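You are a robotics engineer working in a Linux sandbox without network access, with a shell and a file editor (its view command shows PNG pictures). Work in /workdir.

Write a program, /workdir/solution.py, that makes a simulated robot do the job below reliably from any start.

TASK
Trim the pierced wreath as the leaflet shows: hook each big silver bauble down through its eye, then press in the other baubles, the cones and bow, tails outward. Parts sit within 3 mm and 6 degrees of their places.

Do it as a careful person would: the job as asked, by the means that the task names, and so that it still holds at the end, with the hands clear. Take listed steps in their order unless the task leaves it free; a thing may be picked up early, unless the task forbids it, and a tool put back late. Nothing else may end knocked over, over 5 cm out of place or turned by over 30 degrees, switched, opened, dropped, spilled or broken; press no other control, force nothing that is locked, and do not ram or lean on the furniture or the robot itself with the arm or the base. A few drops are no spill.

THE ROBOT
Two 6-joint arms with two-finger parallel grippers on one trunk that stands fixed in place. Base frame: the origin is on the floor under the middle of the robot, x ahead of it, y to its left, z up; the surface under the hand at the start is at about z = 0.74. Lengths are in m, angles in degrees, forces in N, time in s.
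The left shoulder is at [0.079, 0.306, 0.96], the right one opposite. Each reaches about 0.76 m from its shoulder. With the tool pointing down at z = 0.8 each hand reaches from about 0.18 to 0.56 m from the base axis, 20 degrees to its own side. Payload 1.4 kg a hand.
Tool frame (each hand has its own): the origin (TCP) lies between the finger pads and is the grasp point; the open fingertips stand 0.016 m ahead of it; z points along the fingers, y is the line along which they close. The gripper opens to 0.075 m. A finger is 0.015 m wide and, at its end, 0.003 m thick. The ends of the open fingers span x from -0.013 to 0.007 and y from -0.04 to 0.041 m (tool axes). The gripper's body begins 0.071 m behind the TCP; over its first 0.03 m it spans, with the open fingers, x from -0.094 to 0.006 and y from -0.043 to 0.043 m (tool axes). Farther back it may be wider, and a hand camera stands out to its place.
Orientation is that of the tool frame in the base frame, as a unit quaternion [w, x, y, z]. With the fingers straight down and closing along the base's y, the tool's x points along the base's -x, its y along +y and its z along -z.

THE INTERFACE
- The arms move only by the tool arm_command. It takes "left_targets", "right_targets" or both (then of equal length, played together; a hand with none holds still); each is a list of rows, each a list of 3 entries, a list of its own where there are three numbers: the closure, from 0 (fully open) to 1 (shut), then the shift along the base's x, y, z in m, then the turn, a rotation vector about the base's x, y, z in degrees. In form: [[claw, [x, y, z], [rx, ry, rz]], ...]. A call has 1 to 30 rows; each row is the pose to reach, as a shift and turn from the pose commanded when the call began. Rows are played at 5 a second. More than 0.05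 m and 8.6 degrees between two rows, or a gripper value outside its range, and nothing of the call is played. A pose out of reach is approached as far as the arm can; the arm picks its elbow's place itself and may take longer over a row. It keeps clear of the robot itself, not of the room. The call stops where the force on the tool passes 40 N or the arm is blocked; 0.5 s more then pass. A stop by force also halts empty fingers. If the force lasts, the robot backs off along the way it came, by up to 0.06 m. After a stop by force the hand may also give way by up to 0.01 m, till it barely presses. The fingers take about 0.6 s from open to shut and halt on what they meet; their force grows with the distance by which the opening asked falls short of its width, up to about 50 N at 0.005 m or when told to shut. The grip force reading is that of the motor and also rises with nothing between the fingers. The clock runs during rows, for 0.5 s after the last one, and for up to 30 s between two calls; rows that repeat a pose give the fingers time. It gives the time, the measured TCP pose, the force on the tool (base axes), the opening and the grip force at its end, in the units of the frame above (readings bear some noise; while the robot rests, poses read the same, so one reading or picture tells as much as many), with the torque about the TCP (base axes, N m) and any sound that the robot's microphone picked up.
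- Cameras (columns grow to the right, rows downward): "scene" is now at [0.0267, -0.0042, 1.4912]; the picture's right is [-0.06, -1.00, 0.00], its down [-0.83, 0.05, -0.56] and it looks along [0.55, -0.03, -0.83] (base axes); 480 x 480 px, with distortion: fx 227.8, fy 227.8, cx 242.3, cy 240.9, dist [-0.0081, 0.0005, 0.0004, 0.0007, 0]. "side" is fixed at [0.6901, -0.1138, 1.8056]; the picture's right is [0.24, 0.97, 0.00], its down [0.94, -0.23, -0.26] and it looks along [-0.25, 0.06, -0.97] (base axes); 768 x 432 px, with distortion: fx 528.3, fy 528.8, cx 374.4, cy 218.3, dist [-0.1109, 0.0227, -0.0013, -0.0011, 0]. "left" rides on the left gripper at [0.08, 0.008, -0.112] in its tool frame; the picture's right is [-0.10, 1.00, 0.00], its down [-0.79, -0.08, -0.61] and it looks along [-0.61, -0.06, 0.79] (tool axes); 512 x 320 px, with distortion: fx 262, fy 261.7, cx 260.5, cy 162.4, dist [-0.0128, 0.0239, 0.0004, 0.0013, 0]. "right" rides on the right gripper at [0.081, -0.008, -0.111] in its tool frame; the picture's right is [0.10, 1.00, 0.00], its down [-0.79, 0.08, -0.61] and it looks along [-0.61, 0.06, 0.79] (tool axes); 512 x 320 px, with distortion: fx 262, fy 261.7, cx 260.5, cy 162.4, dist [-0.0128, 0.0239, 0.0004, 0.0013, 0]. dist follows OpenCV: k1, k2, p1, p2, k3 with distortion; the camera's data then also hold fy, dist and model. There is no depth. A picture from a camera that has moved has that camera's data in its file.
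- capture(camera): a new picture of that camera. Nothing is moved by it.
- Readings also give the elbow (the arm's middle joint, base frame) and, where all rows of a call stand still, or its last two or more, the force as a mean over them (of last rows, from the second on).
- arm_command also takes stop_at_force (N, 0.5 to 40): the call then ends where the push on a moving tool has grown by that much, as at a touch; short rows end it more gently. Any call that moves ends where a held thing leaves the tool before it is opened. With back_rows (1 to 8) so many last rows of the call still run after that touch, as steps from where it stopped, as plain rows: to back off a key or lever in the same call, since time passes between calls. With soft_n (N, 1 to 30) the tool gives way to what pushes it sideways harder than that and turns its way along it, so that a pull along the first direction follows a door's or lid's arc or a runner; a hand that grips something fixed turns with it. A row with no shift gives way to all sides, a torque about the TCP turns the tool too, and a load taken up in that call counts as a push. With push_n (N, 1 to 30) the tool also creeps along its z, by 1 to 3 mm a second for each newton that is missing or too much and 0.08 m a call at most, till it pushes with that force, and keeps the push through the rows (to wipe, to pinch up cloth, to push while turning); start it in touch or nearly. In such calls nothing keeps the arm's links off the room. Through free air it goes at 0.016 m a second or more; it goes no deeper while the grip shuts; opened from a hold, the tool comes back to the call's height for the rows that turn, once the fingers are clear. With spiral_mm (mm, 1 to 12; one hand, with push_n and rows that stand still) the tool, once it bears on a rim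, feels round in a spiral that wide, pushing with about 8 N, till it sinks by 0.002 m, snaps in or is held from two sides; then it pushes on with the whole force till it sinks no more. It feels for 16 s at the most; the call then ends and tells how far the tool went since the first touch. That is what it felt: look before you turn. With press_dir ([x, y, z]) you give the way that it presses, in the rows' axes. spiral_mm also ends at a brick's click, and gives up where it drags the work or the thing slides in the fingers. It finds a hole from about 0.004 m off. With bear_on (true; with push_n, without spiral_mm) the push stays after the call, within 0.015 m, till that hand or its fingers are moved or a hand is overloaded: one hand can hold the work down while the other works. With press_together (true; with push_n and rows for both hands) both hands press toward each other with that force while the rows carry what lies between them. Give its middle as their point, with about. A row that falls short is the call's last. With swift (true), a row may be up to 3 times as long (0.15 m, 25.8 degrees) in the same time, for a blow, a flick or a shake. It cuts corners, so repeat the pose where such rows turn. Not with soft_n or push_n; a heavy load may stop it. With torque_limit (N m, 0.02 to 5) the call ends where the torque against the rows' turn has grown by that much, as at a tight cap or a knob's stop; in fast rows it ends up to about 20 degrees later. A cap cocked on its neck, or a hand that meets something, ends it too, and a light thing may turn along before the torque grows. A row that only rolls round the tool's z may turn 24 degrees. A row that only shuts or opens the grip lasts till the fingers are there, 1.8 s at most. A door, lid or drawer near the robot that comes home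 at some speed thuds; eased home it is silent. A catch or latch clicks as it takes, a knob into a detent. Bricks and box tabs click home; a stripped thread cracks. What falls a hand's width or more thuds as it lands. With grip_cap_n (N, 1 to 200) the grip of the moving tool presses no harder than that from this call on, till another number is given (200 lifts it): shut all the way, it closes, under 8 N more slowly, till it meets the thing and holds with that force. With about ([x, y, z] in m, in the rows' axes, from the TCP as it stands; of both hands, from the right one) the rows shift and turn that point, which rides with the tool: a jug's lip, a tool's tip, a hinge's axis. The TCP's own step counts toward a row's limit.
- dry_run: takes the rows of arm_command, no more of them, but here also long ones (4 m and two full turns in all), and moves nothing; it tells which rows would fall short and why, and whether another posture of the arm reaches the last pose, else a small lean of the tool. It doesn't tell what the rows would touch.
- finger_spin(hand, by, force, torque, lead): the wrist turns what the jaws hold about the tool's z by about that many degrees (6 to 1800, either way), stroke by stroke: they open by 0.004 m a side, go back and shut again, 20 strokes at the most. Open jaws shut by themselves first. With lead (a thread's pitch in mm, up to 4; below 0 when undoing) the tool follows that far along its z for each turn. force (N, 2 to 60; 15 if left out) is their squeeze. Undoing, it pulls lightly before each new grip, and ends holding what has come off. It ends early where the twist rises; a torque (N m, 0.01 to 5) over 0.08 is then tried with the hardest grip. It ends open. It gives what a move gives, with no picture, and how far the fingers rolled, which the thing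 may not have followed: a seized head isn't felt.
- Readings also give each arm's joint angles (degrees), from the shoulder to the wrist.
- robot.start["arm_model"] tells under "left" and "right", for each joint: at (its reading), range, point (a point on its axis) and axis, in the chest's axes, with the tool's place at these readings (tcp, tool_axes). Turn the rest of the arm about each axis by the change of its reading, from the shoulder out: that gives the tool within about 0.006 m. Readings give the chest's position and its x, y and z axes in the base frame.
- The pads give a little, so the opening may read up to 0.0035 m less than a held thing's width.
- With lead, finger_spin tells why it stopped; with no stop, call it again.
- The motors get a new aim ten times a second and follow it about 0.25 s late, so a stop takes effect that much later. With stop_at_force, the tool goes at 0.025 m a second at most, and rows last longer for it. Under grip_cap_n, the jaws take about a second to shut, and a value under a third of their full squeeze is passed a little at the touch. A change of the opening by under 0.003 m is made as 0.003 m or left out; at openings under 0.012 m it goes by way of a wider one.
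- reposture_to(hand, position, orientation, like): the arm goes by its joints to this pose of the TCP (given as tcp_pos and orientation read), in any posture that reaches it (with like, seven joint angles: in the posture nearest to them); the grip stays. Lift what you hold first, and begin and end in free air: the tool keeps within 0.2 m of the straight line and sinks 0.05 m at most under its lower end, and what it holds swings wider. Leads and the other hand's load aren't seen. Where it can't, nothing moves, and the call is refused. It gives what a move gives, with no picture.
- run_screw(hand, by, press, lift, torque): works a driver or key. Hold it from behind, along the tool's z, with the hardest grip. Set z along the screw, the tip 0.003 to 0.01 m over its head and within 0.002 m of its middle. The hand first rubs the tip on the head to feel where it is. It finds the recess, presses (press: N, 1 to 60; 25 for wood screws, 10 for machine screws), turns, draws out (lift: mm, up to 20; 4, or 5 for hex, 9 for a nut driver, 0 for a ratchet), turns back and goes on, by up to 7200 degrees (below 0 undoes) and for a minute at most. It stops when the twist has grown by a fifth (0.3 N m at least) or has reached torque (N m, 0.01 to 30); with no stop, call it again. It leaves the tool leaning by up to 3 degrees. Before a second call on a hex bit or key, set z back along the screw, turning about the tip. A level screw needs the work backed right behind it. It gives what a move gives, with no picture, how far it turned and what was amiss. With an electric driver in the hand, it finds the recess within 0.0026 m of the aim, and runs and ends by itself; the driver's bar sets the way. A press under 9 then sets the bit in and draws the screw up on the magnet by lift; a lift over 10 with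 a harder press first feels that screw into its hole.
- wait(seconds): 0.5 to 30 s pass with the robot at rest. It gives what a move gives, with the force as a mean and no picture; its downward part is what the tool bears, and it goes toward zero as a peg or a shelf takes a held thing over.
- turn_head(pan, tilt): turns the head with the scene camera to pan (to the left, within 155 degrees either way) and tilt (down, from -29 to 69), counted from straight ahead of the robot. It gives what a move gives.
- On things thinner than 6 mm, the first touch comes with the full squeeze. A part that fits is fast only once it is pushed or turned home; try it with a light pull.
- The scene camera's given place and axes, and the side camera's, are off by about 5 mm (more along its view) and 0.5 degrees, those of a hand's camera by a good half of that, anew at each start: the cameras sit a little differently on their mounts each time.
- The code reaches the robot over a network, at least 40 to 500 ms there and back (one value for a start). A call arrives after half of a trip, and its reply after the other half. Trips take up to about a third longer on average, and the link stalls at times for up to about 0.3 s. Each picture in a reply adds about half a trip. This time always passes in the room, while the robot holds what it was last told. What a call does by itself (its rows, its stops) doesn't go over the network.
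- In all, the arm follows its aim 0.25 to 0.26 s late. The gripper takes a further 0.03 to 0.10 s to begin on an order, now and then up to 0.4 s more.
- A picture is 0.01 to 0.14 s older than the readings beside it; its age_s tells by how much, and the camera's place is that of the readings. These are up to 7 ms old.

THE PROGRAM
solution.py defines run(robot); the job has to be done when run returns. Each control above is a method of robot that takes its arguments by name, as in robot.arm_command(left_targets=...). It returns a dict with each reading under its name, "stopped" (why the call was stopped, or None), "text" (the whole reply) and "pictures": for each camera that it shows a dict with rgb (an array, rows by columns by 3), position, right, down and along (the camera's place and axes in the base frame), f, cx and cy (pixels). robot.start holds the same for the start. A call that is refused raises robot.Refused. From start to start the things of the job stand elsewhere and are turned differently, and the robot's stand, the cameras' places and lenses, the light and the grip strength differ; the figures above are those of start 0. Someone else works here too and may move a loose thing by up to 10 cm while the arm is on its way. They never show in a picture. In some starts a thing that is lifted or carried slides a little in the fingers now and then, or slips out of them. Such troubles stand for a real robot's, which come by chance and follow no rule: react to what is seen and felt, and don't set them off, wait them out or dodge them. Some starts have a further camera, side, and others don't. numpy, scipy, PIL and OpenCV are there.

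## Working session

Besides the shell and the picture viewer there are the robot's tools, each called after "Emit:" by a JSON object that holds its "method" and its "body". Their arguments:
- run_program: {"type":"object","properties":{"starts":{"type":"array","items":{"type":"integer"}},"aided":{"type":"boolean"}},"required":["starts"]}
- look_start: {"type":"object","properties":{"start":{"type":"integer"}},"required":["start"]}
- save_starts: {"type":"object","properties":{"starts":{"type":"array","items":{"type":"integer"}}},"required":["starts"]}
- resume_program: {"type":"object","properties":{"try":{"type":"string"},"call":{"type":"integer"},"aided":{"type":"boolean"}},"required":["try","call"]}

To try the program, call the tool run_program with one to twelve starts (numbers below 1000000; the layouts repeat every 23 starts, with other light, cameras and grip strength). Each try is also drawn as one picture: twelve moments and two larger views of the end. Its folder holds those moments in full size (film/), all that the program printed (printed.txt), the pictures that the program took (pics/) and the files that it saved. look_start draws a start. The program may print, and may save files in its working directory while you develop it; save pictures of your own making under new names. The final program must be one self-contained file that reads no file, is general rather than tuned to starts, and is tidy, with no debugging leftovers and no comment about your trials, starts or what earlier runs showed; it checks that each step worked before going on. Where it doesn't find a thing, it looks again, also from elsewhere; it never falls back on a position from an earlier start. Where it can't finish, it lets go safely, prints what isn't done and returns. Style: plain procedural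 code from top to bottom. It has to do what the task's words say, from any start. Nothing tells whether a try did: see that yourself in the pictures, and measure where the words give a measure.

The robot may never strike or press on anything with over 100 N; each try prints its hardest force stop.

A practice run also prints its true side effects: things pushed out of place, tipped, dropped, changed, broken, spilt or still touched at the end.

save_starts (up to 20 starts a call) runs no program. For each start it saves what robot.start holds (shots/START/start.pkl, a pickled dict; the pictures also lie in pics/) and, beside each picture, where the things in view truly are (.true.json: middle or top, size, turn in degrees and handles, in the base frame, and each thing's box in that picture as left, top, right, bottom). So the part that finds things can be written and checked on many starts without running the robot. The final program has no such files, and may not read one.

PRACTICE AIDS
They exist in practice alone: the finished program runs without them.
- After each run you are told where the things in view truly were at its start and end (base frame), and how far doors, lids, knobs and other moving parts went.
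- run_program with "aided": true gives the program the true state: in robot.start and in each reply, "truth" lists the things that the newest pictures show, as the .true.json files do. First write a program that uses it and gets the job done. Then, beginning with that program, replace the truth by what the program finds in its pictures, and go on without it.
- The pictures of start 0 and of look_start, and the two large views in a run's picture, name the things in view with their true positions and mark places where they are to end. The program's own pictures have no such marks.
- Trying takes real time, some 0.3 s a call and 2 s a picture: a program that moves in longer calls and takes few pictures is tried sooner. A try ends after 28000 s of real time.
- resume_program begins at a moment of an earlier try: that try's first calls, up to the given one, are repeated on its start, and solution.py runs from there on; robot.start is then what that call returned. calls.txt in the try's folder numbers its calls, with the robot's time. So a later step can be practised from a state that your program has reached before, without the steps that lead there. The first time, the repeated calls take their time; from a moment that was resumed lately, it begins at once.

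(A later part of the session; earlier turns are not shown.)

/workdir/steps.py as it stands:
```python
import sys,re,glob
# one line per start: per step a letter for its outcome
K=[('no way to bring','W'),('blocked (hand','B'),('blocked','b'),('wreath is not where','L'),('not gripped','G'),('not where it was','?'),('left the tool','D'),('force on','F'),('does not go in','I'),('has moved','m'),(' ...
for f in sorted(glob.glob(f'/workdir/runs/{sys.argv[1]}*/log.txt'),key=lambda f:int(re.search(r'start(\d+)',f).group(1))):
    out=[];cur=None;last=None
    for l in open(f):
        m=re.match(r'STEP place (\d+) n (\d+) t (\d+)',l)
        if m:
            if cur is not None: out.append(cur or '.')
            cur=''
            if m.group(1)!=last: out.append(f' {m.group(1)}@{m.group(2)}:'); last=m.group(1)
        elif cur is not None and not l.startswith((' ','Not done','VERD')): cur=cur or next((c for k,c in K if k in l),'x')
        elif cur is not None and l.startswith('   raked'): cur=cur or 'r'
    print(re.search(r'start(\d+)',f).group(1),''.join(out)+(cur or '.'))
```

Emit:
{"method": "run_program", "body": {"starts": [35,36,37,38,39,40,41,42,43,44,45,46], "aided": true}}

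```text
start 35: the program ran to its end; ended at 4515 s after 1814 calls; force stops 0; side effects: none; picture: runs/050_start35/film.png
truly, at the start (base frame, m): pierced wreath middle [0.417, 0.037, 0.756], turned -90.0 degrees; big eyed bauble middle [0.296, 0.36, 0.786], turned -149.0 degrees; big eyed bauble middle [0.371, 0.36, 0.786], turned -149.0 degrees; big eyed bauble middle [0.446, 0.36, 0.786], turned -149.0 degrees; beaded wreath hook middle [0.419, 0.23, 0.744], turned -65.0 degrees; capless red bauble middle [0.253, -0.208, 0.782], turned -86.0 degrees; capless gold bauble middle [0.232, -0.409, 0.758], turned 75.0 degrees; beaded wreath hook middle [0.236, 0.257, 0.744], turned 0.0 degrees; capless red bauble middle [0.375, -0.352, 0.758], turned 87.0 degrees; capless gold bauble middle [0.319, -0.276, 0.782], turned -86.0 degrees; beaded wreath hook middle [0.557, 0.301, 0.744], turned 46.0 degrees; capless red bauble middle [0.377, -0.2, 0.782], turned -86.0 degrees; capless gold bauble middle [0.7, -0.288, 0.758], turned 33.0 degrees; stemmed pine cone middle [0.563, -0.345, 0.753], turned 3.0 degrees; stemmed pine cone middle [0.686, -0.233, 0.753], turned 53.0 degrees; velvet bow middle [0.484, -0.229, 0.77], turned -86.0 degrees
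truly, at the end (base frame, m): pierced wreath middle [0.413, 0.04, 0.756], turned -91.0 degrees; big eyed bauble middle [0.369, 0.142, 0.788], turned 108.0 degrees; big eyed bauble middle [0.366, -0.06, 0.788], turned 70.0 degrees; big eyed bauble middle [0.524, 0.033, 0.788], turned -179.0 degrees; beaded wreath hook middle [0.521, 0.07, 0.769], turned -21.0 degrees; capless red bauble middle [0.32, -0.021, 0.784], turned -57.0 degrees; capless gold bauble middle [0.439, 0.149, 0.784], turned 66.0 degrees; beaded wreath hook middle [0.405, 0.155, 0.769], turned -97.0 degrees; capless red bauble middle [0.321, 0.104, 0.784], turned -129.0 degrees; capless gold bauble middle [0.436, -0.069, 0.784], turned -118.0 degrees; beaded wreath hook middle [0.4, -0.077, 0.769], turned -173.0 degrees; capless red bauble middle [0.504, -0.025, 0.784], turned 139.0 degrees; capless gold bauble middle [0.77, -0.279, 0.759], turned -104.0 degrees; stemmed pine cone middle [0.478, 0.132, 0.78], turned -38.0 degrees; stemmed pine cone middle [0.474, -0.054, 0.78], turned 120.0 degrees; velvet bow middle [0.286, 0.042, 0.772], turned -90.0 degrees
TIME UP
t 4514 unfilled [11] steps [2, 2, 2, 9, 6, 3, 1, 1, 1, 1, 15, 38, 2, 4, 2]
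bad [(3, 'hook', [11.0, 1.0, 0.0], 0, 158), (5, 'hook', [-9.0, 6.0, 0.0], 0, -50), (14, 'bow', [-0.0, 0.0, 3.0], 0, 91)]

start 36: the program ran to its end; ended at 3396 s after 1518 calls; force stops 0; side effects: none; picture: runs/050_start36/film.png
truly, at the start (base frame, m): pierced wreath middle [0.367, -0.063, 0.756], turned -90.0 degrees; big eyed bauble middle [0.246, 0.26, 0.786], turned -149.0 degrees; big eyed bauble middle [0.321, 0.26, 0.786], turned -149.0 degrees; big eyed bauble middle [0.396, 0.26, 0.786], turned -149.0 degrees; beaded wreath hook middle [0.307, 0.127, 0.744], turned -107.0 degrees; capless red bauble middle [0.195, -0.204, 0.758], turned 20.0 degrees; capless gold bauble middle [0.492, -0.46, 0.758], turned -122.0 degrees; beaded wreath hook middle [0.177, -0.077, 0.744], turned -1.0 degrees; capless red bauble middle [0.374, -0.464, 0.758], turned 2.0 degrees; capless gold bauble middle [0.275, -0.513, 0.758], turned -152.0 degrees; beaded wreath hook middle [0.563, 0.237, 0.744], turned 61.0 degrees; capless red bauble middle [0.354, -0.316, 0.782], turned -90.0 degrees; capless gold bauble middle [0.433, -0.466, 0.758], turned -83.0 degrees; stemmed pine cone middle [0.183, -0.397, 0.753], turned 156.0 degrees; stemmed pine cone middle [0.429, -0.262, 0.753], turned -82.0 degrees; velvet bow middle [0.554, -0.323, 0.754], turned -141.0 degrees
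truly, at the end (base frame, m): pierced wreath middle [0.369, -0.063, 0.756], turned -90.0 degrees; big eyed bauble middle [0.323, 0.038, 0.788], turned 108.0 degrees; big eyed bauble middle [0.324, -0.165, 0.788], turned 84.0 degrees; big eyed bauble middle [0.479, -0.068, 0.788], turned -178.0 degrees; beaded wreath hook middle [0.359, -0.169, 0.769], turned -95.0 degrees; capless red bauble middle [0.277, -0.126, 0.784], turned -144.0 degrees; capless gold bauble middle [0.393, 0.047, 0.784], turned -64.0 degrees; beaded wreath hook middle [0.158, -0.104, 0.744], turned 21.0 degrees; capless red bauble middle [0.276, 0.0, 0.784], turned 19.0 degrees; capless gold bauble middle [0.462, 0.0, 0.784], turned 54.0 degrees; beaded wreath hook middle [0.359, 0.052, 0.77], turned -96.0 degrees; capless red bauble middle [0.461, -0.127, 0.784], turned -118.0 degrees; capless gold bauble middle [0.394, -0.172, 0.784], turned -53.0 degrees; stemmed pine cone middle [0.432, 0.03, 0.78], turned 65.0 degrees; stemmed pine cone middle [0.432, -0.156, 0.78], turned 135.0 degrees; velvet bow middle [0.242, -0.063, 0.772], turned -90.0 degrees
t 3396 unfilled [5] steps [2, 2, 2, 14, 2, 42, 1, 2, 1, 1, 1, 7, 5, 9, 2]
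bad [(0, 'silver', [1.0, 1.0, 0.0], 115, 103), (14, 'bow', [-0.0, -0.0, 3.0], 0, 90)]

start 37: the program ran to its end; ended at 3293 s after 1567 calls; force stops 0; side effects: none; picture: runs/050_start37/film.png
truly, at the start (base frame, m): pierced wreath middle [0.508, 0.155, 0.756], turned -90.0 degrees; big eyed bauble middle [0.408, 0.487, 0.786], turned -153.0 degrees; big eyed bauble middle [0.482, 0.482, 0.786], turned -153.0 degrees; big eyed bauble middle [0.557, 0.476, 0.786], turned -153.0 degrees; beaded wreath hook middle [0.581, 0.344, 0.744], turned -15.0 degrees; capless red bauble middle [0.514, -0.059, 0.758], turned 5.0 degrees; capless gold bauble middle [0.38, -0.189, 0.782], turned -90.0 degrees; beaded wreath hook middle [0.65, 0.389, 0.744], turned 159.0 degrees; capless red bauble middle [0.477, -0.292, 0.758], turned -105.0 degrees; capless gold bauble middle [0.442, -0.189, 0.782], turned -90.0 degrees; beaded wreath hook middle [0.325, 0.382, 0.744], turned 138.0 degrees; capless red bauble middle [0.4, -0.278, 0.758], turned -102.0 degrees; capless gold bauble middle [0.604, -0.284, 0.758], turned -43.0 degrees; stemmed pine cone middle [0.325, -0.189, 0.753], turned 137.0 degrees; stemmed pine cone middle [0.415, -0.051, 0.753], turned -113.0 degrees; velvet bow middle [0.61, -0.153, 0.77], turned -90.0 degrees
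truly, at the end (base frame, m): pierced wreath middle [0.504, 0.15, 0.756], turned -91.0 degrees; big eyed bauble middle [0.461, 0.253, 0.788], turned 110.0 degrees; big eyed bauble middle [0.456, 0.05, 0.788], turned 79.0 degrees; big eyed bauble middle [0.614, 0.142, 0.789], turned -178.0 degrees; beaded wreath hook middle [0.486, 0.032, 0.769], turned 158.0 degrees; capless red bauble middle [0.594, 0.084, 0.784], turned -166.0 degrees; capless gold bauble middle [0.531, 0.259, 0.784], turned -47.0 degrees; beaded wreath hook middle [0.497, 0.265, 0.77], turned -100.0 degrees; capless red bauble middle [0.413, 0.215, 0.784], turned -164.0 degrees; capless gold bauble middle [0.526, 0.041, 0.784], turned -151.0 degrees; beaded wreath hook middle [0.61, 0.179, 0.769], turned -9.0 degrees; capless red bauble middle [0.41, 0.09, 0.784], turned 149.0 degrees; capless gold bauble middle [0.599, 0.21, 0.784], turned -118.0 degrees; stemmed pine cone middle [0.57, 0.241, 0.78], turned 134.0 degrees; stemmed pine cone middle [0.564, 0.056, 0.78], turned -22.0 degrees; velvet bow middle [0.377, 0.153, 0.772], turned -91.0 degrees
t 3293 unfilled [] steps [4, 3, 2, 2, 15, 5, 1, 1, 2, 3, 1, 5, 3, 2, 4]
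bad [(0, 'silver', [0.0, -1.0, 0.0], 116, 99), (3, 'hook', [13.0, -4.0, 0.0], 0, 129), (5, 'hook', [-11.0, 6.0, 0.0], 0, -38), (14, 'bow', [-0.0, -1.0, 3.0], 0, 90)]

start 38: the program ran to its end; ended at 686 s after 338 calls; force stops 0; side effects: none; picture: runs/050_start38/film.png
truly, at the start (base frame, m): pierced wreath middle [0.417, 0.087, 0.756], turned -90.0 degrees; big eyed bauble middle [0.293, 0.437, 0.786], turned -151.0 degrees; big eyed bauble middle [0.368, 0.435, 0.786], turned -151.0 degrees; big eyed bauble middle [0.443, 0.432, 0.786], turned -151.0 degrees; beaded wreath hook middle [0.469, 0.284, 0.744], turned 179.0 degrees; capless red bauble middle [0.256, -0.016, 0.758], turned -48.0 degrees; capless gold bauble middle [0.237, -0.304, 0.758], turned -65.0 degrees; beaded wreath hook middle [0.548, 0.355, 0.744], turned 73.0 degrees; capless red bauble middle [0.342, -0.166, 0.782], turned -90.0 degrees; capless gold bauble middle [0.451, -0.329, 0.758], turned -77.0 degrees; beaded wreath hook middle [0.317, 0.272, 0.744], turned -100.0 degrees; capless red bauble middle [0.494, -0.374, 0.758], turned 112.0 degrees; capless gold bauble middle [0.597, -0.057, 0.758], turned -158.0 degrees; stemmed pine cone middle [0.365, -0.355, 0.753], turned 26.0 degrees; stemmed pine cone middle [0.326, -0.295, 0.753], turned -95.0 degrees; velvet bow middle [0.51, -0.203, 0.77], turned -90.0 degrees
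truly, at the end (base frame, m): pierced wreath middle [0.417, 0.087, 0.756], turned -90.0 degrees; big eyed bauble middle [0.372, 0.189, 0.788], turned 109.0 degrees; big eyed bauble middle [0.372, -0.014, 0.788], turned 71.0 degrees; big eyed bauble middle [0.528, 0.081, 0.788], turned -177.0 degrees; beaded wreath hook middle [0.469, 0.284, 0.744], turned 179.0 degrees; capless red bauble middle [0.256, -0.016, 0.758], turned -48.0 degrees; capless gold bauble middle [0.237, -0.304, 0.758], turned -65.0 degrees; beaded wreath hook middle [0.548, 0.355, 0.744], turned 73.0 degrees; capless red bauble middle [0.342, -0.166, 0.782], turned -90.0 degrees; capless gold bauble middle [0.451, -0.329, 0.758], turned -77.0 degrees; beaded wreath hook middle [0.336, 0.286, 0.744], turned -73.0 degrees; capless red bauble middle [0.494, -0.374, 0.758], turned 112.0 degrees; capless gold bauble middle [0.597, -0.057, 0.758], turned -158.0 degrees; stemmed pine cone middle [0.365, -0.355, 0.753], turned 26.0 degrees; stemmed pine cone middle [0.326, -0.295, 0.753], turned -95.0 degrees; velvet bow middle [0.51, -0.203, 0.77], turned -90.0 degrees
  r = _umath_linalg.det(a, signature=signature)
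r(arm, goal, arm.lean), shifted(goal, shift), point)
                ~~~~~~~~~~~^^^^^^^^^^^^^^^^^^^^^^^^^^^^^^^^^^^^^^^^^^^^^^^^^^^^^^^^^^^^^^^^^^^
  File "/workdir/core.py", line 1720, in elbow_still
    miss = difference(goal @ pose(point), true_tool(arm, q, arm.lean) @ pose(point)) * weights
           ~~~~~~~~~~^^^^^^^^^^^^^^^^^^^^^^^^^^^^^^^^^^^^^^^^^^^^^^^^^^^^^^^^^^^^^^^
  File "/workdir/core.py", line 71, in difference
    spin = Rotation.from_matrix(R.reshape(-1, 3, 3)).as_rotvec().reshape(R.shape[:-1])
           ~~~~~~~~~~~~~~~~~~~~^^^^^^^^^^^^^^^^^^^^^
  File "scipy/spatial/transform/_rotation.pyx", line 1159, in scipy.spatial.transform._rotation.Rotation.from_matrix
    u, s, vh = gufunc(a, signature=signature)
               ~~~~~~^^^^^^^^^^^^^^^^^^^^^^^^
    raise LinAlgError("SVD did not converge")
numpy.linalg.LinAlgError: SVD did not converge

t 686 unfilled [3, 4, 5, 6, 7, 8, 9, 10, 11, 12, 13, 14] steps [2, 2, 3, 1, 0, 0, 0, 0, 0, 0, 0, 0, 0, 0, 0]
bad []

start 39: the program ran to its end; ended at 2617 s after 1112 calls; force stops 0; side effects: none; picture: runs/050_start39/film.png
truly, at the start (base frame, m): pierced wreath middle [0.373, -0.015, 0.756], turned -3.0 degrees; big eyed bauble middle [0.301, 0.325, 0.786], turned -149.0 degrees; big eyed bauble middle [0.376, 0.325, 0.786], turned -149.0 degrees; big eyed bauble middle [0.451, 0.325, 0.786], turned -149.0 degrees; beaded wreath hook middle [0.215, 0.288, 0.744], turned 72.0 degrees; capless red bauble middle [0.28, -0.266, 0.782], turned -90.0 degrees; capless gold bauble middle [0.28, -0.338, 0.782], turned -90.0 degrees; beaded wreath hook middle [0.578, 0.282, 0.744], turned -16.0 degrees; capless red bauble middle [0.603, -0.356, 0.758], turned 31.0 degrees; capless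 gold bauble middle [0.312, -0.205, 0.758], turned 129.0 degrees; beaded wreath hook middle [0.503, 0.191, 0.744], turned -111.0 degrees; capless red bauble middle [0.386, -0.412, 0.758], turned 63.0 degrees; capless gold bauble middle [0.489, -0.395, 0.758], turned 146.0 degrees; stemmed pine cone middle [0.292, -0.392, 0.753], turned 81.0 degrees; stemmed pine cone middle [0.275, -0.435, 0.753], turned -101.0 degrees; velvet bow middle [0.51, -0.302, 0.77], turned -90.0 degrees
truly, at the end (base frame, m): pierced wreath middle [0.373, -0.015, 0.756], turned -3.0 degrees; big eyed bauble middle [0.269, -0.056, 0.788], turned -165.0 degrees; big eyed bauble middle [0.384, 0.096, 0.788], turned -92.0 degrees; big eyed bauble middle [0.471, -0.066, 0.788], turned 161.0 degrees; beaded wreath hook middle [0.257, -0.019, 0.769], turned -9.0 degrees; capless red bauble middle [0.441, 0.073, 0.784], turned -77.0 degrees; capless gold bauble middle [0.265, 0.015, 0.784], turned -3.0 degrees; beaded wreath hook middle [0.347, 0.099, 0.77], turned 35.0 degrees; capless red bauble middle [0.431, -0.111, 0.784], turned -89.0 degrees; capless gold bauble middle [0.483, 0.004, 0.784], turned 112.0 degrees; beaded wreath hook middle [0.478, -0.03, 0.77], turned -10.0 degrees; capless red bauble middle [0.305, -0.105, 0.784], turned -51.0 degrees; capless gold bauble middle [0.316, 0.081, 0.786], turned -121.0 degrees; stemmed pine cone middle [0.469, 0.042, 0.78], turned 18.0 degrees; stemmed pine cone middle [0.284, 0.053, 0.78], turned -127.0 degrees; velvet bow middle [0.366, -0.142, 0.772], turned -3.0 degrees
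t 2616 unfilled [] steps [4, 2, 2, 2, 4, 2, 1, 1, 1, 1, 1, 3, 9, 2, 2]
bad [(5, 'hook', [-4.0, 5.0, 1.0], 0, -82), (14, 'bow', [-0.0, -0.0, 3.0], 0, 90)]

start 40: the program ran to its end; ended at 4511 s after 2072 calls; force stops 0; side effects: none; picture: runs/050_start40/film.png
truly, at the start (base frame, m): pierced wreath middle [0.411, 0.006, 0.756], turned -88.0 degrees; big eyed bauble middle [0.296, 0.31, 0.786], turned -149.0 degrees; big eyed bauble middle [0.371, 0.31, 0.786], turned -149.0 degrees; big eyed bauble middle [0.446, 0.31, 0.786], turned -149.0 degrees; beaded wreath hook middle [0.555, 0.201, 0.744], turned -94.0 degrees; capless red bauble middle [0.283, -0.253, 0.782], turned -88.0 degrees; capless gold bauble middle [0.343, -0.435, 0.758], turned 100.0 degrees; beaded wreath hook middle [0.328, 0.389, 0.744], turned -12.0 degrees; capless red bauble middle [0.501, -0.376, 0.759], turned 146.0 degrees; capless gold bauble middle [0.348, -0.323, 0.782], turned -88.0 degrees; beaded wreath hook middle [0.228, 0.335, 0.744], turned -56.0 degrees; capless red bauble middle [0.393, -0.18, 0.758], turned 88.0 degrees; capless gold bauble middle [0.397, -0.401, 0.758], turned 136.0 degrees; stemmed pine cone middle [0.227, -0.258, 0.753], turned 8.0 degrees; stemmed pine cone middle [0.466, -0.318, 0.778], turned -88.0 degrees; velvet bow middle [0.655, -0.294, 0.754], turned 148.0 degrees
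truly, at the end (base frame, m): pierced wreath middle [0.399, 0.025, 0.756], turned -90.0 degrees; big eyed bauble middle [0.351, 0.126, 0.788], turned 112.0 degrees; big eyed bauble middle [0.353, -0.078, 0.788], turned 72.0 degrees; big eyed bauble middle [0.516, 0.017, 0.789], turned 134.0 degrees; beaded wreath hook middle [0.386, -0.094, 0.772], turned 175.0 degrees; capless red bauble middle [0.306, -0.039, 0.784], turned 76.0 degrees; capless gold bauble middle [0.491, 0.087, 0.784], turned -166.0 degrees; beaded wreath hook middle [0.378, 0.126, 0.769], turned 136.0 degrees; capless red bauble middle [0.305, 0.087, 0.784], turned -114.0 degrees; capless gold bauble middle [0.424, -0.084, 0.784], turned -88.0 degrees; beaded wreath hook middle [0.495, 0.054, 0.767], turned 36.0 degrees; capless red bauble middle [0.491, -0.039, 0.784], turned -104.0 degrees; capless gold bauble middle [0.422, 0.134, 0.784], turned -173.0 degrees; stemmed pine cone middle [0.461, 0.118, 0.78], turned -51.0 degrees; stemmed pine cone middle [0.461, -0.068, 0.78], turned 63.0 degrees; velvet bow middle [0.271, 0.024, 0.772], turned -92.0 degrees
TIME UP
t 4510 unfilled [5] steps [2, 2, 2, 7, 6, 45, 1, 1, 2, 1, 1, 2, 1, 2, 4]
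bad [(2, 'silver', [6.0, -1.0, 1.0], 111, 42), (3, 'hook', [13.0, -1.0, 3.0], 0, 145), (4, 'hook', [-12.0, 13.0, 0.0], 0, 106), (14, 'bow', [1.0, 1.0, 3.0], 0, 88)]

start 41: the program ran to its end; ended at 2827 s after 1143 calls; force stops 0; side effects: none; picture: runs/050_start41/film.png
truly, at the start (base frame, m): pierced wreath middle [0.42, 0.087, 0.756], turned -89.0 degrees; big eyed bauble middle [0.33, 0.439, 0.786], turned -149.0 degrees; big eyed bauble middle [0.405, 0.438, 0.786], turned -149.0 degrees; big eyed bauble middle [0.48, 0.438, 0.786], turned -149.0 degrees; beaded wreath hook middle [0.251, 0.332, 0.744], turned -85.0 degrees; capless red bauble middle [0.253, -0.146, 0.782], turned -88.0 degrees; capless gold bauble middle [0.256, -0.218, 0.782], turned -88.0 degrees; beaded wreath hook middle [0.494, 0.282, 0.744], turned -67.0 degrees; capless red bauble middle [0.315, -0.144, 0.782], turned -88.0 degrees; capless gold bauble middle [0.297, -0.364, 0.758], turned 64.0 degrees; beaded wreath hook middle [0.6, 0.347, 0.744], turned -31.0 degrees; capless red bauble middle [0.497, -0.336, 0.758], turned -86.0 degrees; capless gold bauble middle [0.576, -0.275, 0.758], turned 168.0 degrees; stemmed pine cone middle [0.616, -0.178, 0.753], turned -94.0 degrees; stemmed pine cone middle [0.426, -0.342, 0.753], turned -137.0 degrees; velvet bow middle [0.484, -0.174, 0.77], turned -88.0 degrees
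truly, at the end (base frame, m): pierced wreath middle [0.413, 0.089, 0.756], turned -90.0 degrees; big eyed bauble middle [0.367, 0.19, 0.788], turned 110.0 degrees; big eyed bauble middle [0.368, -0.013, 0.788], turned 72.0 degrees; big eyed bauble middle [0.522, 0.083, 0.788], turned -165.0 degrees; beaded wreath hook middle [0.402, 0.204, 0.769], turned -96.0 degrees; capless red bauble middle [0.32, 0.025, 0.784], turned 1.0 degrees; capless gold bauble middle [0.438, -0.02, 0.784], turned -43.0 degrees; beaded wreath hook middle [0.403, -0.017, 0.77], turned -95.0 degrees; capless red bauble middle [0.505, 0.025, 0.784], turned -61.0 degrees; capless gold bauble middle [0.506, 0.151, 0.784], turned 180.0 degrees; beaded wreath hook middle [0.522, 0.121, 0.77], turned -36.0 degrees; capless red bauble middle [0.319, 0.151, 0.784], turned -127.0 degrees; capless gold bauble middle [0.436, 0.198, 0.784], turned 98.0 degrees; stemmed pine cone middle [0.475, -0.004, 0.78], turned -126.0 degrees; stemmed pine cone middle [0.475, 0.182, 0.78], turned 120.0 degrees; velvet bow middle [0.285, 0.088, 0.772], turned -90.0 degrees
t 2826 unfilled [] steps [2, 2, 2, 2, 4, 4, 2, 1, 1, 1, 2, 3, 3, 3, 3]
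bad [(2, 'silver', [-2.0, -0.0, 0.0], 115, 103), (5, 'hook', [-7.0, 6.0, 1.0], 0, -66), (14, 'bow', [1.0, 1.0, 3.0], 0, 90)]

start 42: the program ran to its end; ended at 3324 s after 1587 calls; force stops 0; side effects: none; picture: runs/050_start42/film.png
truly, at the start (base frame, m): pierced wreath middle [0.517, 0.087, 0.756], turned -90.0 degrees; big eyed bauble middle [0.396, 0.41, 0.786], turned -149.0 degrees; big eyed bauble middle [0.471, 0.41, 0.786], turned -149.0 degrees; big eyed bauble middle [0.546, 0.41, 0.786], turned -149.0 degrees; beaded wreath hook middle [0.329, 0.429, 0.744], turned -20.0 degrees; capless red bauble middle [0.394, -0.135, 0.782], turned -90.0 degrees; capless gold bauble middle [0.394, -0.207, 0.782], turned -90.0 degrees; beaded wreath hook middle [0.383, 0.289, 0.744], turned 77.0 degrees; capless red bauble middle [0.456, -0.135, 0.782], turned -90.0 degrees; capless gold bauble middle [0.44, -0.383, 0.758], turned 45.0 degrees; beaded wreath hook middle [0.625, 0.302, 0.744], turned -161.0 degrees; capless red bauble middle [0.572, -0.327, 0.758], turned 18.0 degrees; capless gold bauble middle [0.387, -0.267, 0.758], turned -175.0 degrees; stemmed pine cone middle [0.734, -0.299, 0.753], turned -1.0 degrees; stemmed pine cone middle [0.574, -0.208, 0.778], turned -90.0 degrees; velvet bow middle [0.708, -0.206, 0.758], turned -172.0 degrees
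truly, at the end (base frame, m): pierced wreath middle [0.518, 0.09, 0.756], turned -89.0 degrees; big eyed bauble middle [0.47, 0.19, 0.789], turned 110.0 degrees; big eyed bauble middle [0.474, -0.012, 0.788], turned 76.0 degrees; big eyed bauble middle [0.628, 0.086, 0.788], turned -177.0 degrees; beaded wreath hook middle [0.622, 0.123, 0.769], turned -1.0 degrees; capless red bauble middle [0.426, 0.025, 0.784], turned 1.0 degrees; capless gold bauble middle [0.544, -0.019, 0.784], turned -15.0 degrees; beaded wreath hook middle [0.511, -0.023, 0.769], turned -141.0 degrees; capless red bauble middle [0.611, 0.028, 0.784], turned -148.0 degrees; capless gold bauble middle [0.61, 0.154, 0.784], turned -159.0 degrees; beaded wreath hook middle [0.505, 0.204, 0.769], turned -100.0 degrees; capless red bauble middle [0.423, 0.151, 0.784], turned -47.0 degrees; capless gold bauble middle [0.539, 0.2, 0.784], turned -44.0 degrees; stemmed pine cone middle [0.579, 0.184, 0.78], turned -31.0 degrees; stemmed pine cone middle [0.582, -0.002, 0.78], turned -80.0 degrees; velvet bow middle [0.39, 0.087, 0.772], turned -87.0 degrees
t 3323 unfilled [] steps [2, 2, 2, 3, 16, 7, 1, 1, 2, 1, 2, 2, 1, 9, 4]
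bad [(3, 'hook', [7.0, 2.0, 0.0], 0, -172), (5, 'hook', [-12.0, 6.0, 0.0], 0, -32), (14, 'bow', [1.0, 1.0, 3.0], 0, 92)]

start 43: the program ran to its end; ended at 2285 s after 1081 calls; force stops 0; side effects: none; picture: runs/050_start43/film.png
truly, at the start (base frame, m): pierced wreath middle [0.417, 0.087, 0.756], turned -90.0 degrees; big eyed bauble middle [0.336, 0.412, 0.786], turned -143.0 degrees; big eyed bauble middle [0.411, 0.42, 0.786], turned -143.0 degrees; big eyed bauble middle [0.485, 0.428, 0.786], turned -143.0 degrees; beaded wreath hook middle [0.256, 0.331, 0.744], turned 16.0 degrees; capless red bauble middle [0.28, -0.166, 0.782], turned -90.0 degrees; capless gold bauble middle [0.381, -0.309, 0.758], turned -50.0 degrees; beaded wreath hook middle [0.268, 0.285, 0.744], turned 81.0 degrees; capless red bauble middle [0.342, -0.166, 0.782], turned -90.0 degrees; capless gold bauble middle [0.342, -0.238, 0.782], turned -90.0 degrees; beaded wreath hook middle [0.504, 0.328, 0.764], turned 35.0 degrees; capless red bauble middle [0.492, -0.084, 0.766], turned 85.0 degrees; capless gold bauble middle [0.262, -0.299, 0.758], turned 57.0 degrees; stemmed pine cone middle [0.387, -0.111, 0.753], turned 70.0 degrees; stemmed pine cone middle [0.494, -0.343, 0.753], turned -109.0 degrees; velvet bow middle [0.599, -0.191, 0.754], turned 21.0 degrees
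truly, at the end (base frame, m): pierced wreath middle [0.417, 0.085, 0.756], turned -89.0 degrees; big eyed bauble middle [0.373, -0.017, 0.788], turned 73.0 degrees; big eyed bauble middle [0.37, 0.186, 0.788], turned 110.0 degrees; big eyed bauble middle [0.528, 0.081, 0.788], turned -176.0 degrees; beaded wreath hook middle [0.405, 0.2, 0.769], turned -96.0 degrees; capless red bauble middle [0.323, 0.147, 0.784], turned 121.0 degrees; capless gold bauble middle [0.44, 0.195, 0.784], turned -110.0 degrees; beaded wreath hook middle [0.408, -0.021, 0.77], turned -97.0 degrees; capless red bauble middle [0.325, 0.021, 0.784], turned 90.0 degrees; capless gold bauble middle [0.443, -0.024, 0.784], turned -74.0 degrees; beaded wreath hook middle [0.521, 0.117, 0.769], turned -2.0 degrees; capless red bauble middle [0.509, 0.022, 0.784], turned -178.0 degrees; capless gold bauble middle [0.509, 0.148, 0.784], turned -175.0 degrees; stemmed pine cone middle [0.48, -0.007, 0.78], turned 163.0 degrees; stemmed pine cone middle [0.479, 0.178, 0.78], turned 170.0 degrees; velvet bow middle [0.289, 0.084, 0.772], turned -89.0 degrees
t 2285 unfilled [] steps [2, 2, 2, 3, 8, 3, 2, 1, 1, 1, 1, 1, 3, 2, 4]
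bad [(5, 'hook', [-12.0, 5.0, 0.0], 0, -33), (14, 'bow', [1.0, -1.0, 3.0], 0, 90)]

start 44: the program ran to its end; ended at 4535 s after 1999 calls; force stops 0; side effects: none; picture: runs/050_start44/film.png
truly, at the start (base frame, m): pierced wreath middle [0.517, -0.063, 0.756], turned -90.0 degrees; big eyed bauble middle [0.396, 0.26, 0.786], turned -149.0 degrees; big eyed bauble middle [0.471, 0.26, 0.786], turned -149.0 degrees; big eyed bauble middle [0.546, 0.26, 0.786], turned -149.0 degrees; beaded wreath hook middle [0.422, 0.143, 0.744], turned 88.0 degrees; capless red bauble middle [0.472, -0.479, 0.758], turned 160.0 degrees; capless gold bauble middle [0.454, -0.4, 0.782], turned 141.0 degrees; beaded wreath hook middle [0.634, 0.23, 0.744], turned 136.0 degrees; capless red bauble middle [0.455, -0.328, 0.782], turned -91.0 degrees; capless gold bauble middle [0.393, -0.327, 0.782], turned -84.0 degrees; beaded wreath hook middle [0.34, 0.162, 0.744], turned 34.0 degrees; capless red bauble middle [0.701, -0.332, 0.758], turned -56.0 degrees; capless gold bauble middle [0.574, -0.476, 0.758], turned -96.0 degrees; stemmed pine cone middle [0.384, -0.502, 0.753], turned 75.0 degrees; stemmed pine cone middle [0.534, -0.257, 0.753], turned 65.0 degrees; velvet bow middle [0.701, -0.435, 0.754], turned -94.0 degrees
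truly, at the end (base frame, m): pierced wreath middle [0.522, -0.066, 0.756], turned -89.0 degrees; big eyed bauble middle [0.632, -0.07, 0.788], turned -172.0 degrees; big eyed bauble middle [0.475, 0.035, 0.788], turned 109.0 degrees; big eyed bauble middle [0.478, -0.168, 0.788], turned 72.0 degrees; beaded wreath hook middle [0.513, -0.172, 0.769], turned -95.0 degrees; capless red bauble middle [0.428, -0.005, 0.784], turned -161.0 degrees; capless gold bauble middle [0.544, 0.044, 0.784], turned -113.0 degrees; beaded wreath hook middle [0.624, -0.035, 0.769], turned 13.0 degrees; capless red bauble middle [0.43, -0.13, 0.784], turned 29.0 degrees; capless gold bauble middle [0.548, -0.175, 0.784], turned -128.0 degrees; beaded wreath hook middle [0.51, 0.049, 0.77], turned -94.0 degrees; capless red bauble middle [0.614, -0.128, 0.786], turned -109.0 degrees; capless gold bauble middle [0.614, -0.003, 0.784], turned -126.0 degrees; stemmed pine cone middle [0.384, -0.502, 0.753], turned 75.0 degrees; stemmed pine cone middle [0.567, -0.078, 0.753], turned -177.0 degrees; velvet bow middle [0.701, -0.435, 0.754], turned -94.0 degrees
TIME UP
t 4535 unfilled [12, 13, 14] steps [21, 4, 10, 4, 4, 7, 7, 1, 1, 1, 1, 2, 2, 0, 0]
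bad [(2, 'silver', [-1.0, 0.0, 0.0], 114, 95), (5, 'hook', [-14.0, 5.0, 0.0], 0, -18)]

start 45: the program ran to its end; ended at 2591 s after 1185 calls; force stops 0; side effects: none; picture: runs/050_start45/film.png
truly, at the start (base frame, m): pierced wreath middle [0.456, 0.05, 0.756], turned 96.0 degrees; big eyed bauble middle [0.346, 0.36, 0.786], turned -149.0 degrees; big eyed bauble middle [0.421, 0.36, 0.786], turned -149.0 degrees; big eyed bauble middle [0.496, 0.36, 0.786], turned -149.0 degrees; beaded wreath hook middle [0.616, 0.3, 0.744], turned 40.0 degrees; capless red bauble middle [0.283, -0.34, 0.758], turned -66.0 degrees; capless gold bauble middle [0.675, -0.231, 0.758], turned -9.0 degrees; beaded wreath hook middle [0.486, 0.234, 0.744], turned 94.0 degrees; capless red bauble middle [0.392, -0.216, 0.782], turned -90.0 degrees; capless gold bauble middle [0.494, -0.388, 0.758], turned -155.0 degrees; beaded wreath hook middle [0.483, 0.435, 0.744], turned 175.0 degrees; capless red bauble middle [0.454, -0.216, 0.782], turned -90.0 degrees; capless gold bauble middle [0.358, -0.355, 0.758], turned 124.0 degrees; stemmed pine cone middle [0.431, -0.362, 0.753], turned -133.0 degrees; stemmed pine cone middle [0.325, -0.162, 0.753], turned 81.0 degrees; velvet bow middle [0.56, -0.252, 0.77], turned -90.0 degrees
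truly, at the end (base frame, m): pierced wreath middle [0.449, 0.051, 0.756], turned 94.0 degrees; big eyed bauble middle [0.338, 0.05, 0.788], turned 6.0 degrees; big eyed bauble middle [0.5, -0.047, 0.788], turned -70.0 degrees; big eyed bauble middle [0.488, 0.155, 0.788], turned -104.0 degrees; beaded wreath hook middle [0.333, 0.017, 0.769], turned 86.0 degrees; capless red bauble middle [0.546, -0.006, 0.784], turned 120.0 degrees; capless gold bauble middle [0.418, 0.159, 0.784], turned -75.0 degrees; beaded wreath hook middle [0.453, 0.158, 0.769], turned 87.0 degrees; capless red bauble middle [0.353, 0.109, 0.784], turned 78.0 degrees; capless gold bauble middle [0.36, -0.017, 0.784], turned -56.0 degrees; beaded wreath hook middle [0.467, -0.061, 0.769], turned 109.0 degrees; capless red bauble middle [0.538, 0.119, 0.784], turned -116.0 degrees; capless gold bauble middle [0.432, -0.06, 0.784], turned 177.0 degrees; stemmed pine cone middle [0.391, -0.045, 0.78], turned 165.0 degrees; stemmed pine cone middle [0.381, 0.14, 0.78], turned -118.0 degrees; velvet bow middle [0.576, 0.058, 0.772], turned 91.0 degrees
t 2591 unfilled [] steps [2, 3, 2, 2, 8, 7, 1, 1, 1, 1, 2, 1, 2, 2, 5]
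bad [(4, 'hook', [-2.0, 0.0, 0.0], 6, -105), (14, 'bow', [-0.0, -2.0, 3.0], 0, 87)]

start 46: the program ran to its end; ended at 3133 s after 1520 calls; force stops 0; side effects: none; picture: runs/050_start46/film.png
truly, at the start (base frame, m): pierced wreath middle [0.517, -0.013, 0.756], turned -90.0 degrees; big eyed bauble middle [0.408, 0.32, 0.786], turned -151.0 degrees; big eyed bauble middle [0.483, 0.318, 0.786], turned -151.0 degrees; big eyed bauble middle [0.558, 0.316, 0.786], turned -151.0 degrees; beaded wreath hook middle [0.449, 0.187, 0.744], turned 105.0 degrees; capless red bauble middle [0.376, -0.241, 0.782], turned -93.0 degrees; capless gold bauble middle [0.372, -0.312, 0.782], turned -93.0 degrees; beaded wreath hook middle [0.655, 0.193, 0.744], turned -2.0 degrees; capless red bauble middle [0.438, -0.244, 0.782], turned -93.0 degrees; capless gold bauble middle [0.477, -0.416, 0.758], turned -30.0 degrees; beaded wreath hook middle [0.314, 0.227, 0.744], turned 78.0 degrees; capless red bauble middle [0.5, -0.247, 0.782], turned -93.0 degrees; capless gold bauble middle [0.587, -0.402, 0.758], turned 52.0 degrees; stemmed pine cone middle [0.375, -0.427, 0.753], turned -61.0 degrees; stemmed pine cone middle [0.663, -0.216, 0.753], turned -175.0 degrees; velvet bow middle [0.603, -0.289, 0.77], turned -93.0 degrees
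truly, at the end (base frame, m): pierced wreath middle [0.509, -0.015, 0.756], turned -92.0 degrees; big eyed bauble middle [0.468, 0.087, 0.789], turned 104.0 degrees; big eyed bauble middle [0.459, -0.116, 0.788], turned 65.0 degrees; big eyed bauble middle [0.62, -0.026, 0.788], turned -177.0 degrees; beaded wreath hook middle [0.495, -0.121, 0.77], turned -99.0 degrees; capless red bauble middle [0.419, 0.051, 0.784], turned -34.0 degrees; capless gold bauble middle [0.529, -0.126, 0.784], turned -110.0 degrees; beaded wreath hook middle [0.504, 0.1, 0.769], turned -99.0 degrees; capless red bauble middle [0.414, -0.074, 0.784], turned 9.0 degrees; capless gold bauble middle [0.605, 0.043, 0.784], turned -80.0 degrees; beaded wreath hook middle [0.614, 0.01, 0.769], turned 7.0 degrees; capless red bauble middle [0.599, -0.083, 0.784], turned -80.0 degrees; capless gold bauble middle [0.538, 0.093, 0.784], turned -177.0 degrees; stemmed pine cone middle [0.568, -0.111, 0.78], turned 78.0 degrees; stemmed pine cone middle [0.576, 0.074, 0.78], turned -161.0 degrees; velvet bow middle [0.382, -0.01, 0.772], turned -93.0 degrees
t 3133 unfilled [] steps [2, 2, 3, 4, 6, 3, 1, 2, 1, 1, 2, 1, 9, 3, 2]
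bad [(0, 'silver', [2.0, -0.0, 0.0], 116, 86), (5, 'hook', [-13.0, 4.0, 0.0], 0, -21), (14, 'bow', [-0.0, -1.0, 3.0], 0, 89)]
```

```bash
cd /workdir && python3 steps.py 050; grep -n "^def \|^[A-Z_]* = " src/b_wreath.py src/h_plan.py src/d_shapes.py | head -150; ls *.md notes* 2>/dev/null
```

```text
35  0@119:.. 1@160:.. 2@193:.. 3@228:D.?D.?... 4@401:... 5@561:... 6@657:. 7@705:. 8@747:. 9@780:. 10@820:rrWWrrrrrxxrxW. 11@1026:rrxrxxxxrxxrrrrr 12@1291:.. 13@1350:.LI. 14@1427:.. 11@1469:rrxrWrrrrrrxWrxWxxWWr.
36  0@130:.. 1@167:.. 2@205:x. 3@246:rmrrrrWWrWW.L. 4@474:.. 5@532:rrWWWWWWWWWWWWWWWWWWWWWWWWWWWWWWWWWW 6@754:. 7@791:.. 8@861:. 9@902:. 10@940:. 11@991:IIII.L. 12@1161:.l.D. 13@1273:rrrrrr.L. 14@1434:.. 5@1486:WWWWWW
37  0@164:.... 1@303:.. 2@341:.. 3@380:.. 4@453:.G.x 5@559:?r... 1@689:. 4@696:rr?D.??G... 6@916:. 7@963:. 8@1002:L. 9@1053:IL. 10@1129:. 11@1177:.x... 12@1308:.L. 13@1378:.. 14@1442:LI..
38  0@135:.. 1@176:.. 2@224:... 3@306:x
39  0@128:.x.. 1@241:.. 2@282:.. 3@323:.. 4@381:..I. 5@517:.. 6@574:. 7@614:. 8@659:. 9@699:. 10@746:. 11@785:x.. 12@833:r.x..x... 13@1001:.. 14@1055:..
40  0@167:.. 1@213:.. 2@246:.. 3@288:.. 4@353:.I. 5@434:rrrrrrxx..BLLLLWLWLLLLBxxLrL?xxxx 6@1216:. 7@1259:. 8@1296:L. 9@1337:. 10@1380:. 11@1421:L. 12@1472:. 13@1511:.. 14@1573:LL.. 3@1687:?r... 4@1827:?.. 5@1891:?x.
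41  0@138:.. 1@179:.. 2@228:.. 3@271:.. 4@331:..L. 5@438:m... 6@557:I. 7@617:. 8@663:. 9@699:. 10@745:.. 11@821:m.. 12@902:... 13@986:.L. 14@1072:.L.
42  0@151:.. 1@199:.. 2@249:.. 3@301:..x 4@411:r?rD...D.?L?Lxx. 5@748:D.??r.. 6@887:. 7@939:x 8@986:L. 9@1042:. 10@1099:.. 11@1180:.. 12@1231:. 13@1276:?x.x.?.L. 14@1462:r...
43  0@115:.. 1@150:.. 2@189:.. 3@234:... 4@331:r?.D.?.. 5@494:... 6@584:.. 7@642:. 8@682:. 9@723:. 10@771:. 11@808:. 12@844:.L. 13@919:.. 14@971:x...
44  0@179:rrrr?rrrr?mr?rrr 1@635:r?.. 2@728:rrr?r?r?.. 0@1015:.. 3@1117:r... 4@1254:r?.. 5@1358:Gr.m... 6@1541:x.Lb.L. 7@1676:x 8@1727:. 9@1768:. 10@1813:. 11@1858:L. 12@1911:.x
45  0@150:x. 1@194:... 2@284:.. 3@328:.. 4@383:D.?.LB. 5@537:.x.. 6@656:. 7@695:. 8@746:. 9@790:. 10@831:l. 11@881:. 12@919:.. 13@976:.. 14@1027:.GL.. 4@1166:.
46  0@145:.. 1@193:.. 2@239:x.. 3@336:..I. 4@452:rGG... 5@685:... 6@803:. 7@845:Lx 8@904:. 9@951:. 10@988:L. 11@1052:. 12@1098:r.??..L?. 13@1352:.I. 14@1439:..
src/b_wreath.py:5:def project(view, points, T=None):
src/b_wreath.py:18:def rays(view, pixels):
src/b_wreath.py:24:def sample(image, pixels):
src/b_wreath.py:32:BODY_PIECES = [np.array(list(itertools.product(*spans))) for spans in (((-0.08, -0.008), (-0.036, 0.036), (-0.2, -0.08)),
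src/b_wreath.py:36:def gripper_pieces(gap):
src/b_wreath.py:44:def blot(view, pieces, grow):
src/b_wreath.py:51:def make_view(picture, arm=None):
src/b_wreath.py:70:def look(arm=None):
src/b_wreath.py:76:def in_sight(eye, points, spheres):
src/b_wreath.py:86:def seen(view, points, T=None):
src/b_wreath.py:90:def table_map(view, T, low, high, cell):
src/b_wreath.py:97:def standpoints(arm, target, near, far, slant=60 * DEG):
src/b_wreath.py:108:def safe_ones(arm, q, merit, count, room=0.015):
src/b_wreath.py:118:def look_from_best(arm, q, merit, room=0.015):
src/b_wreath.py:133:PLACES = [("silver", -28.48), ("silver", -151.51), ("silver", 82.46), ("hook", -9.3), ("hook", -170.84),
src/b_wreath.py:137:WREATH_COLOUR = np.array([170, 181, 123])
src/b_wreath.py:138:BORES = {"silver": 0.0178, "red": 0.0056, "gold": 0.0056, "cone": 0.0022, "bow": 0.0022, "hook": 0.0015}
src/b_wreath.py:141:def greenness(rgb):
src/b_wreath.py:145:def ball_rims(eye, centres, radius):
src/b_wreath.py:154:def wreath_outline(eye):
src/b_wreath.py:179:def edge_profiles(image, pixels, normals, reach):
src/b_wreath.py:189:def strongest(slide, strength, merit):
src/b_wreath.py:199:SMALL_STEPS = np.vstack([np.zeros(6), np.eye(6) * 1e-5])
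src/b_wreath.py:202:def fit_wreath(view, camera, reaches, spread):
src/b_wreath.py:237:def centre_on_green(view, camera, span):
src/b_wreath.py:252:def spins_of_holes(view, camera, span):
src/b_wreath.py:272:def search_wreath(view, span):
src/b_wreath.py:281:def levelled(T, height):
src/b_wreath.py:285:def glance_at_wreath():
src/b_wreath.py:301:def is_on_wreath(T):
src/b_wreath.py:305:def register(view):
src/b_wreath.py:320:WREATH_SPREAD = np.array([0.05, 0.05, 0.0003, 0.0005, 0.0005, 0.2])
src/b_wreath.py:321:READING_NOISE = np.repeat([0.35 * MM, 0.06 * DEG], 3)
src/b_wreath.py:324:def predicted_cameras(arm, q, lean, unknowns, wreath):
src/b_wreath.py:330:def solve_errors(views, wreath):
src/b_wreath.py:358:def sensitivity(arm, q):
src/b_wreath.py:366:def sight_wreath(arm, covariance, rough):
src/b_wreath.py:384:def surprise(view, covariance):
src/b_wreath.py:390:def look_at_wreath(arm, near=0.3, far=0.42):
src/b_wreath.py:398:def find_wreath_again():
src/b_wreath.py:418:def balance_colours(arm, views):
src/b_wreath.py:427:def calibrate():
src/h_plan.py:9:SEATS = {"silver": [0, 0, 22.2], "hook": [9, 0, 15.3], "red": [0, 0, 20.3], "gold": [0, 0, 20.3], "cone": [0, 0, 15.5],
src/h_plan.py:11:LYING = {"silver": [], "hook": [turn(0, 90 * DEG), turn(0, -90 * DEG)], "red": [turn(1, 58 * DEG)],
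src/h_plan.py:13:ROUND = ("red", "gold", "cone")
src/h_plan.py:16:WORK_LIMITS = LIMITS + np.array([[2, 2, 7, 3, 3, 3], [-2, -2, -2, -3, -3, -3]]) * DEG
src/h_plan.py:18:LIFTS = {"hook": [(9 * MM, 2.5)], "cone": [(9 * MM, 1)]}
src/h_plan.py:20:POKES = {"hook": ([-1, 0, 6.15], 0), "cone": ([0, 0, 22.5], 9), "red": ([0, 0, 18.7], 16), "gold": ([0, 0, 19.3], 16),
src/h_plan.py:24:def seat(kind, angle, spin):
src/h_plan.py:29:def goals(place):
src/h_plan.py:37:def nearest_goal(part, place):
src/h_plan.py:45:def pinches(frames, width, depth, up=None, cost=0.0):
src/h_plan.py:58:def at(count, centre, spins, other=None):
src/h_plan.py:64:def sample_grips(shape):
src/h_plan.py:81:def useful_grips(part, ends):
src/h_plan.py:99:def support(points):
src/h_plan.py:118:def stations(part):
src/h_plan.py:144:def room_of(spheres, part, far):
src/h_plan.py:150:def strain(q):
src/h_plan.py:156:def link_room(arm, q, part):
src/h_plan.py:162:def hand_room(hand, part, fingers, low):
src/h_plan.py:169:def by_legs(part, width):
src/h_plan.py:173:def lies_low(part, rests):
src/h_plan.py:177:def crowding(arm, part, rests, grips, widths, play):
src/h_plan.py:198:HAND_CORNERS = np.vstack([BODY_POINTS[[0, 4, 25, 29, -2, -1]], np.array([[-96, 20, -51, 3], [-96, -20, -51, 3],
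src/h_plan.py:202:def reachable(part, rests, grips):
src/h_plan.py:217:def meetings(arm, spot):
src/h_plan.py:224:def distance_to_fingers(points, gap):
src/h_plan.py:232:def room_between(relative, given, taken):
src/h_plan.py:247:EDGE = np.dtype([("tail", int), ("head", int), ("cost", float), ("lift", float), ("checked", bool)])
src/h_plan.py:250:def add_edges(graph, tails, heads, costs, lift=0.0):
src/h_plan.py:256:def add_rests(graph, which, taking, putting, lift=0.0, toll=0.0):
src/h_plan.py:269:def add_passes(graph):
src/h_plan.py:285:def is_outer(graph):
src/h_plan.py:291:def check_edges(graph, which):
src/h_plan.py:312:def costs_to_ends(graph, edges):
src/h_plan.py:323:def cheapest(graph):
src/h_plan.py:338:def plan(part, ends):
src/h_plan.py:376:def plan_meeting(part, taker):
src/h_plan.py:400:def plan_poke(part, rest):
src/h_plan.py:416:STROKES = np.arange(1, 10) * 0.01
src/h_plan.py:419:def openness(part, centres):
src/h_plan.py:426:def grip_costs(part, rests):
src/h_plan.py:439:def stands_up(part):
src/h_plan.py:444:def sample_strokes(part, arm, gap):
src/h_plan.py:476:def pushed(part, T, ways, gap):
src/h_plan.py:502:def outcomes(part, T, ways, gap):
src/h_plan.py:520:def plan_stroke(part):
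src/d_shapes.py:5:def globe(count):
src/d_shapes.py:11:def lathe(profile, count=24):
src/d_shapes.py:15:def rounded_box(half, radius):
src/d_shapes.py:19:def beads(start, end, count, radius):
src/d_shapes.py:23:def in_metres(kind, materials, importance, probes, solids, wires=(), **lengths):
src/d_shapes.py:31:def small_bauble(kind, radius):
src/d_shapes.py:37:EYE = turn(1, 114 * DEG)
src/d_shapes.py:40:def big_bauble():
src/d_shapes.py:50:def hook():
src/d_shapes.py:61:def stem(top, end):
src/d_shapes.py:65:def cone():
src/d_shapes.py:75:def bow():
src/d_shapes.py:99:SHAPES = {shape.kind: shape for shape in (big_bauble(), hook(), small_bauble("red", 20.3), small_bauble("gold", 20.9),
```

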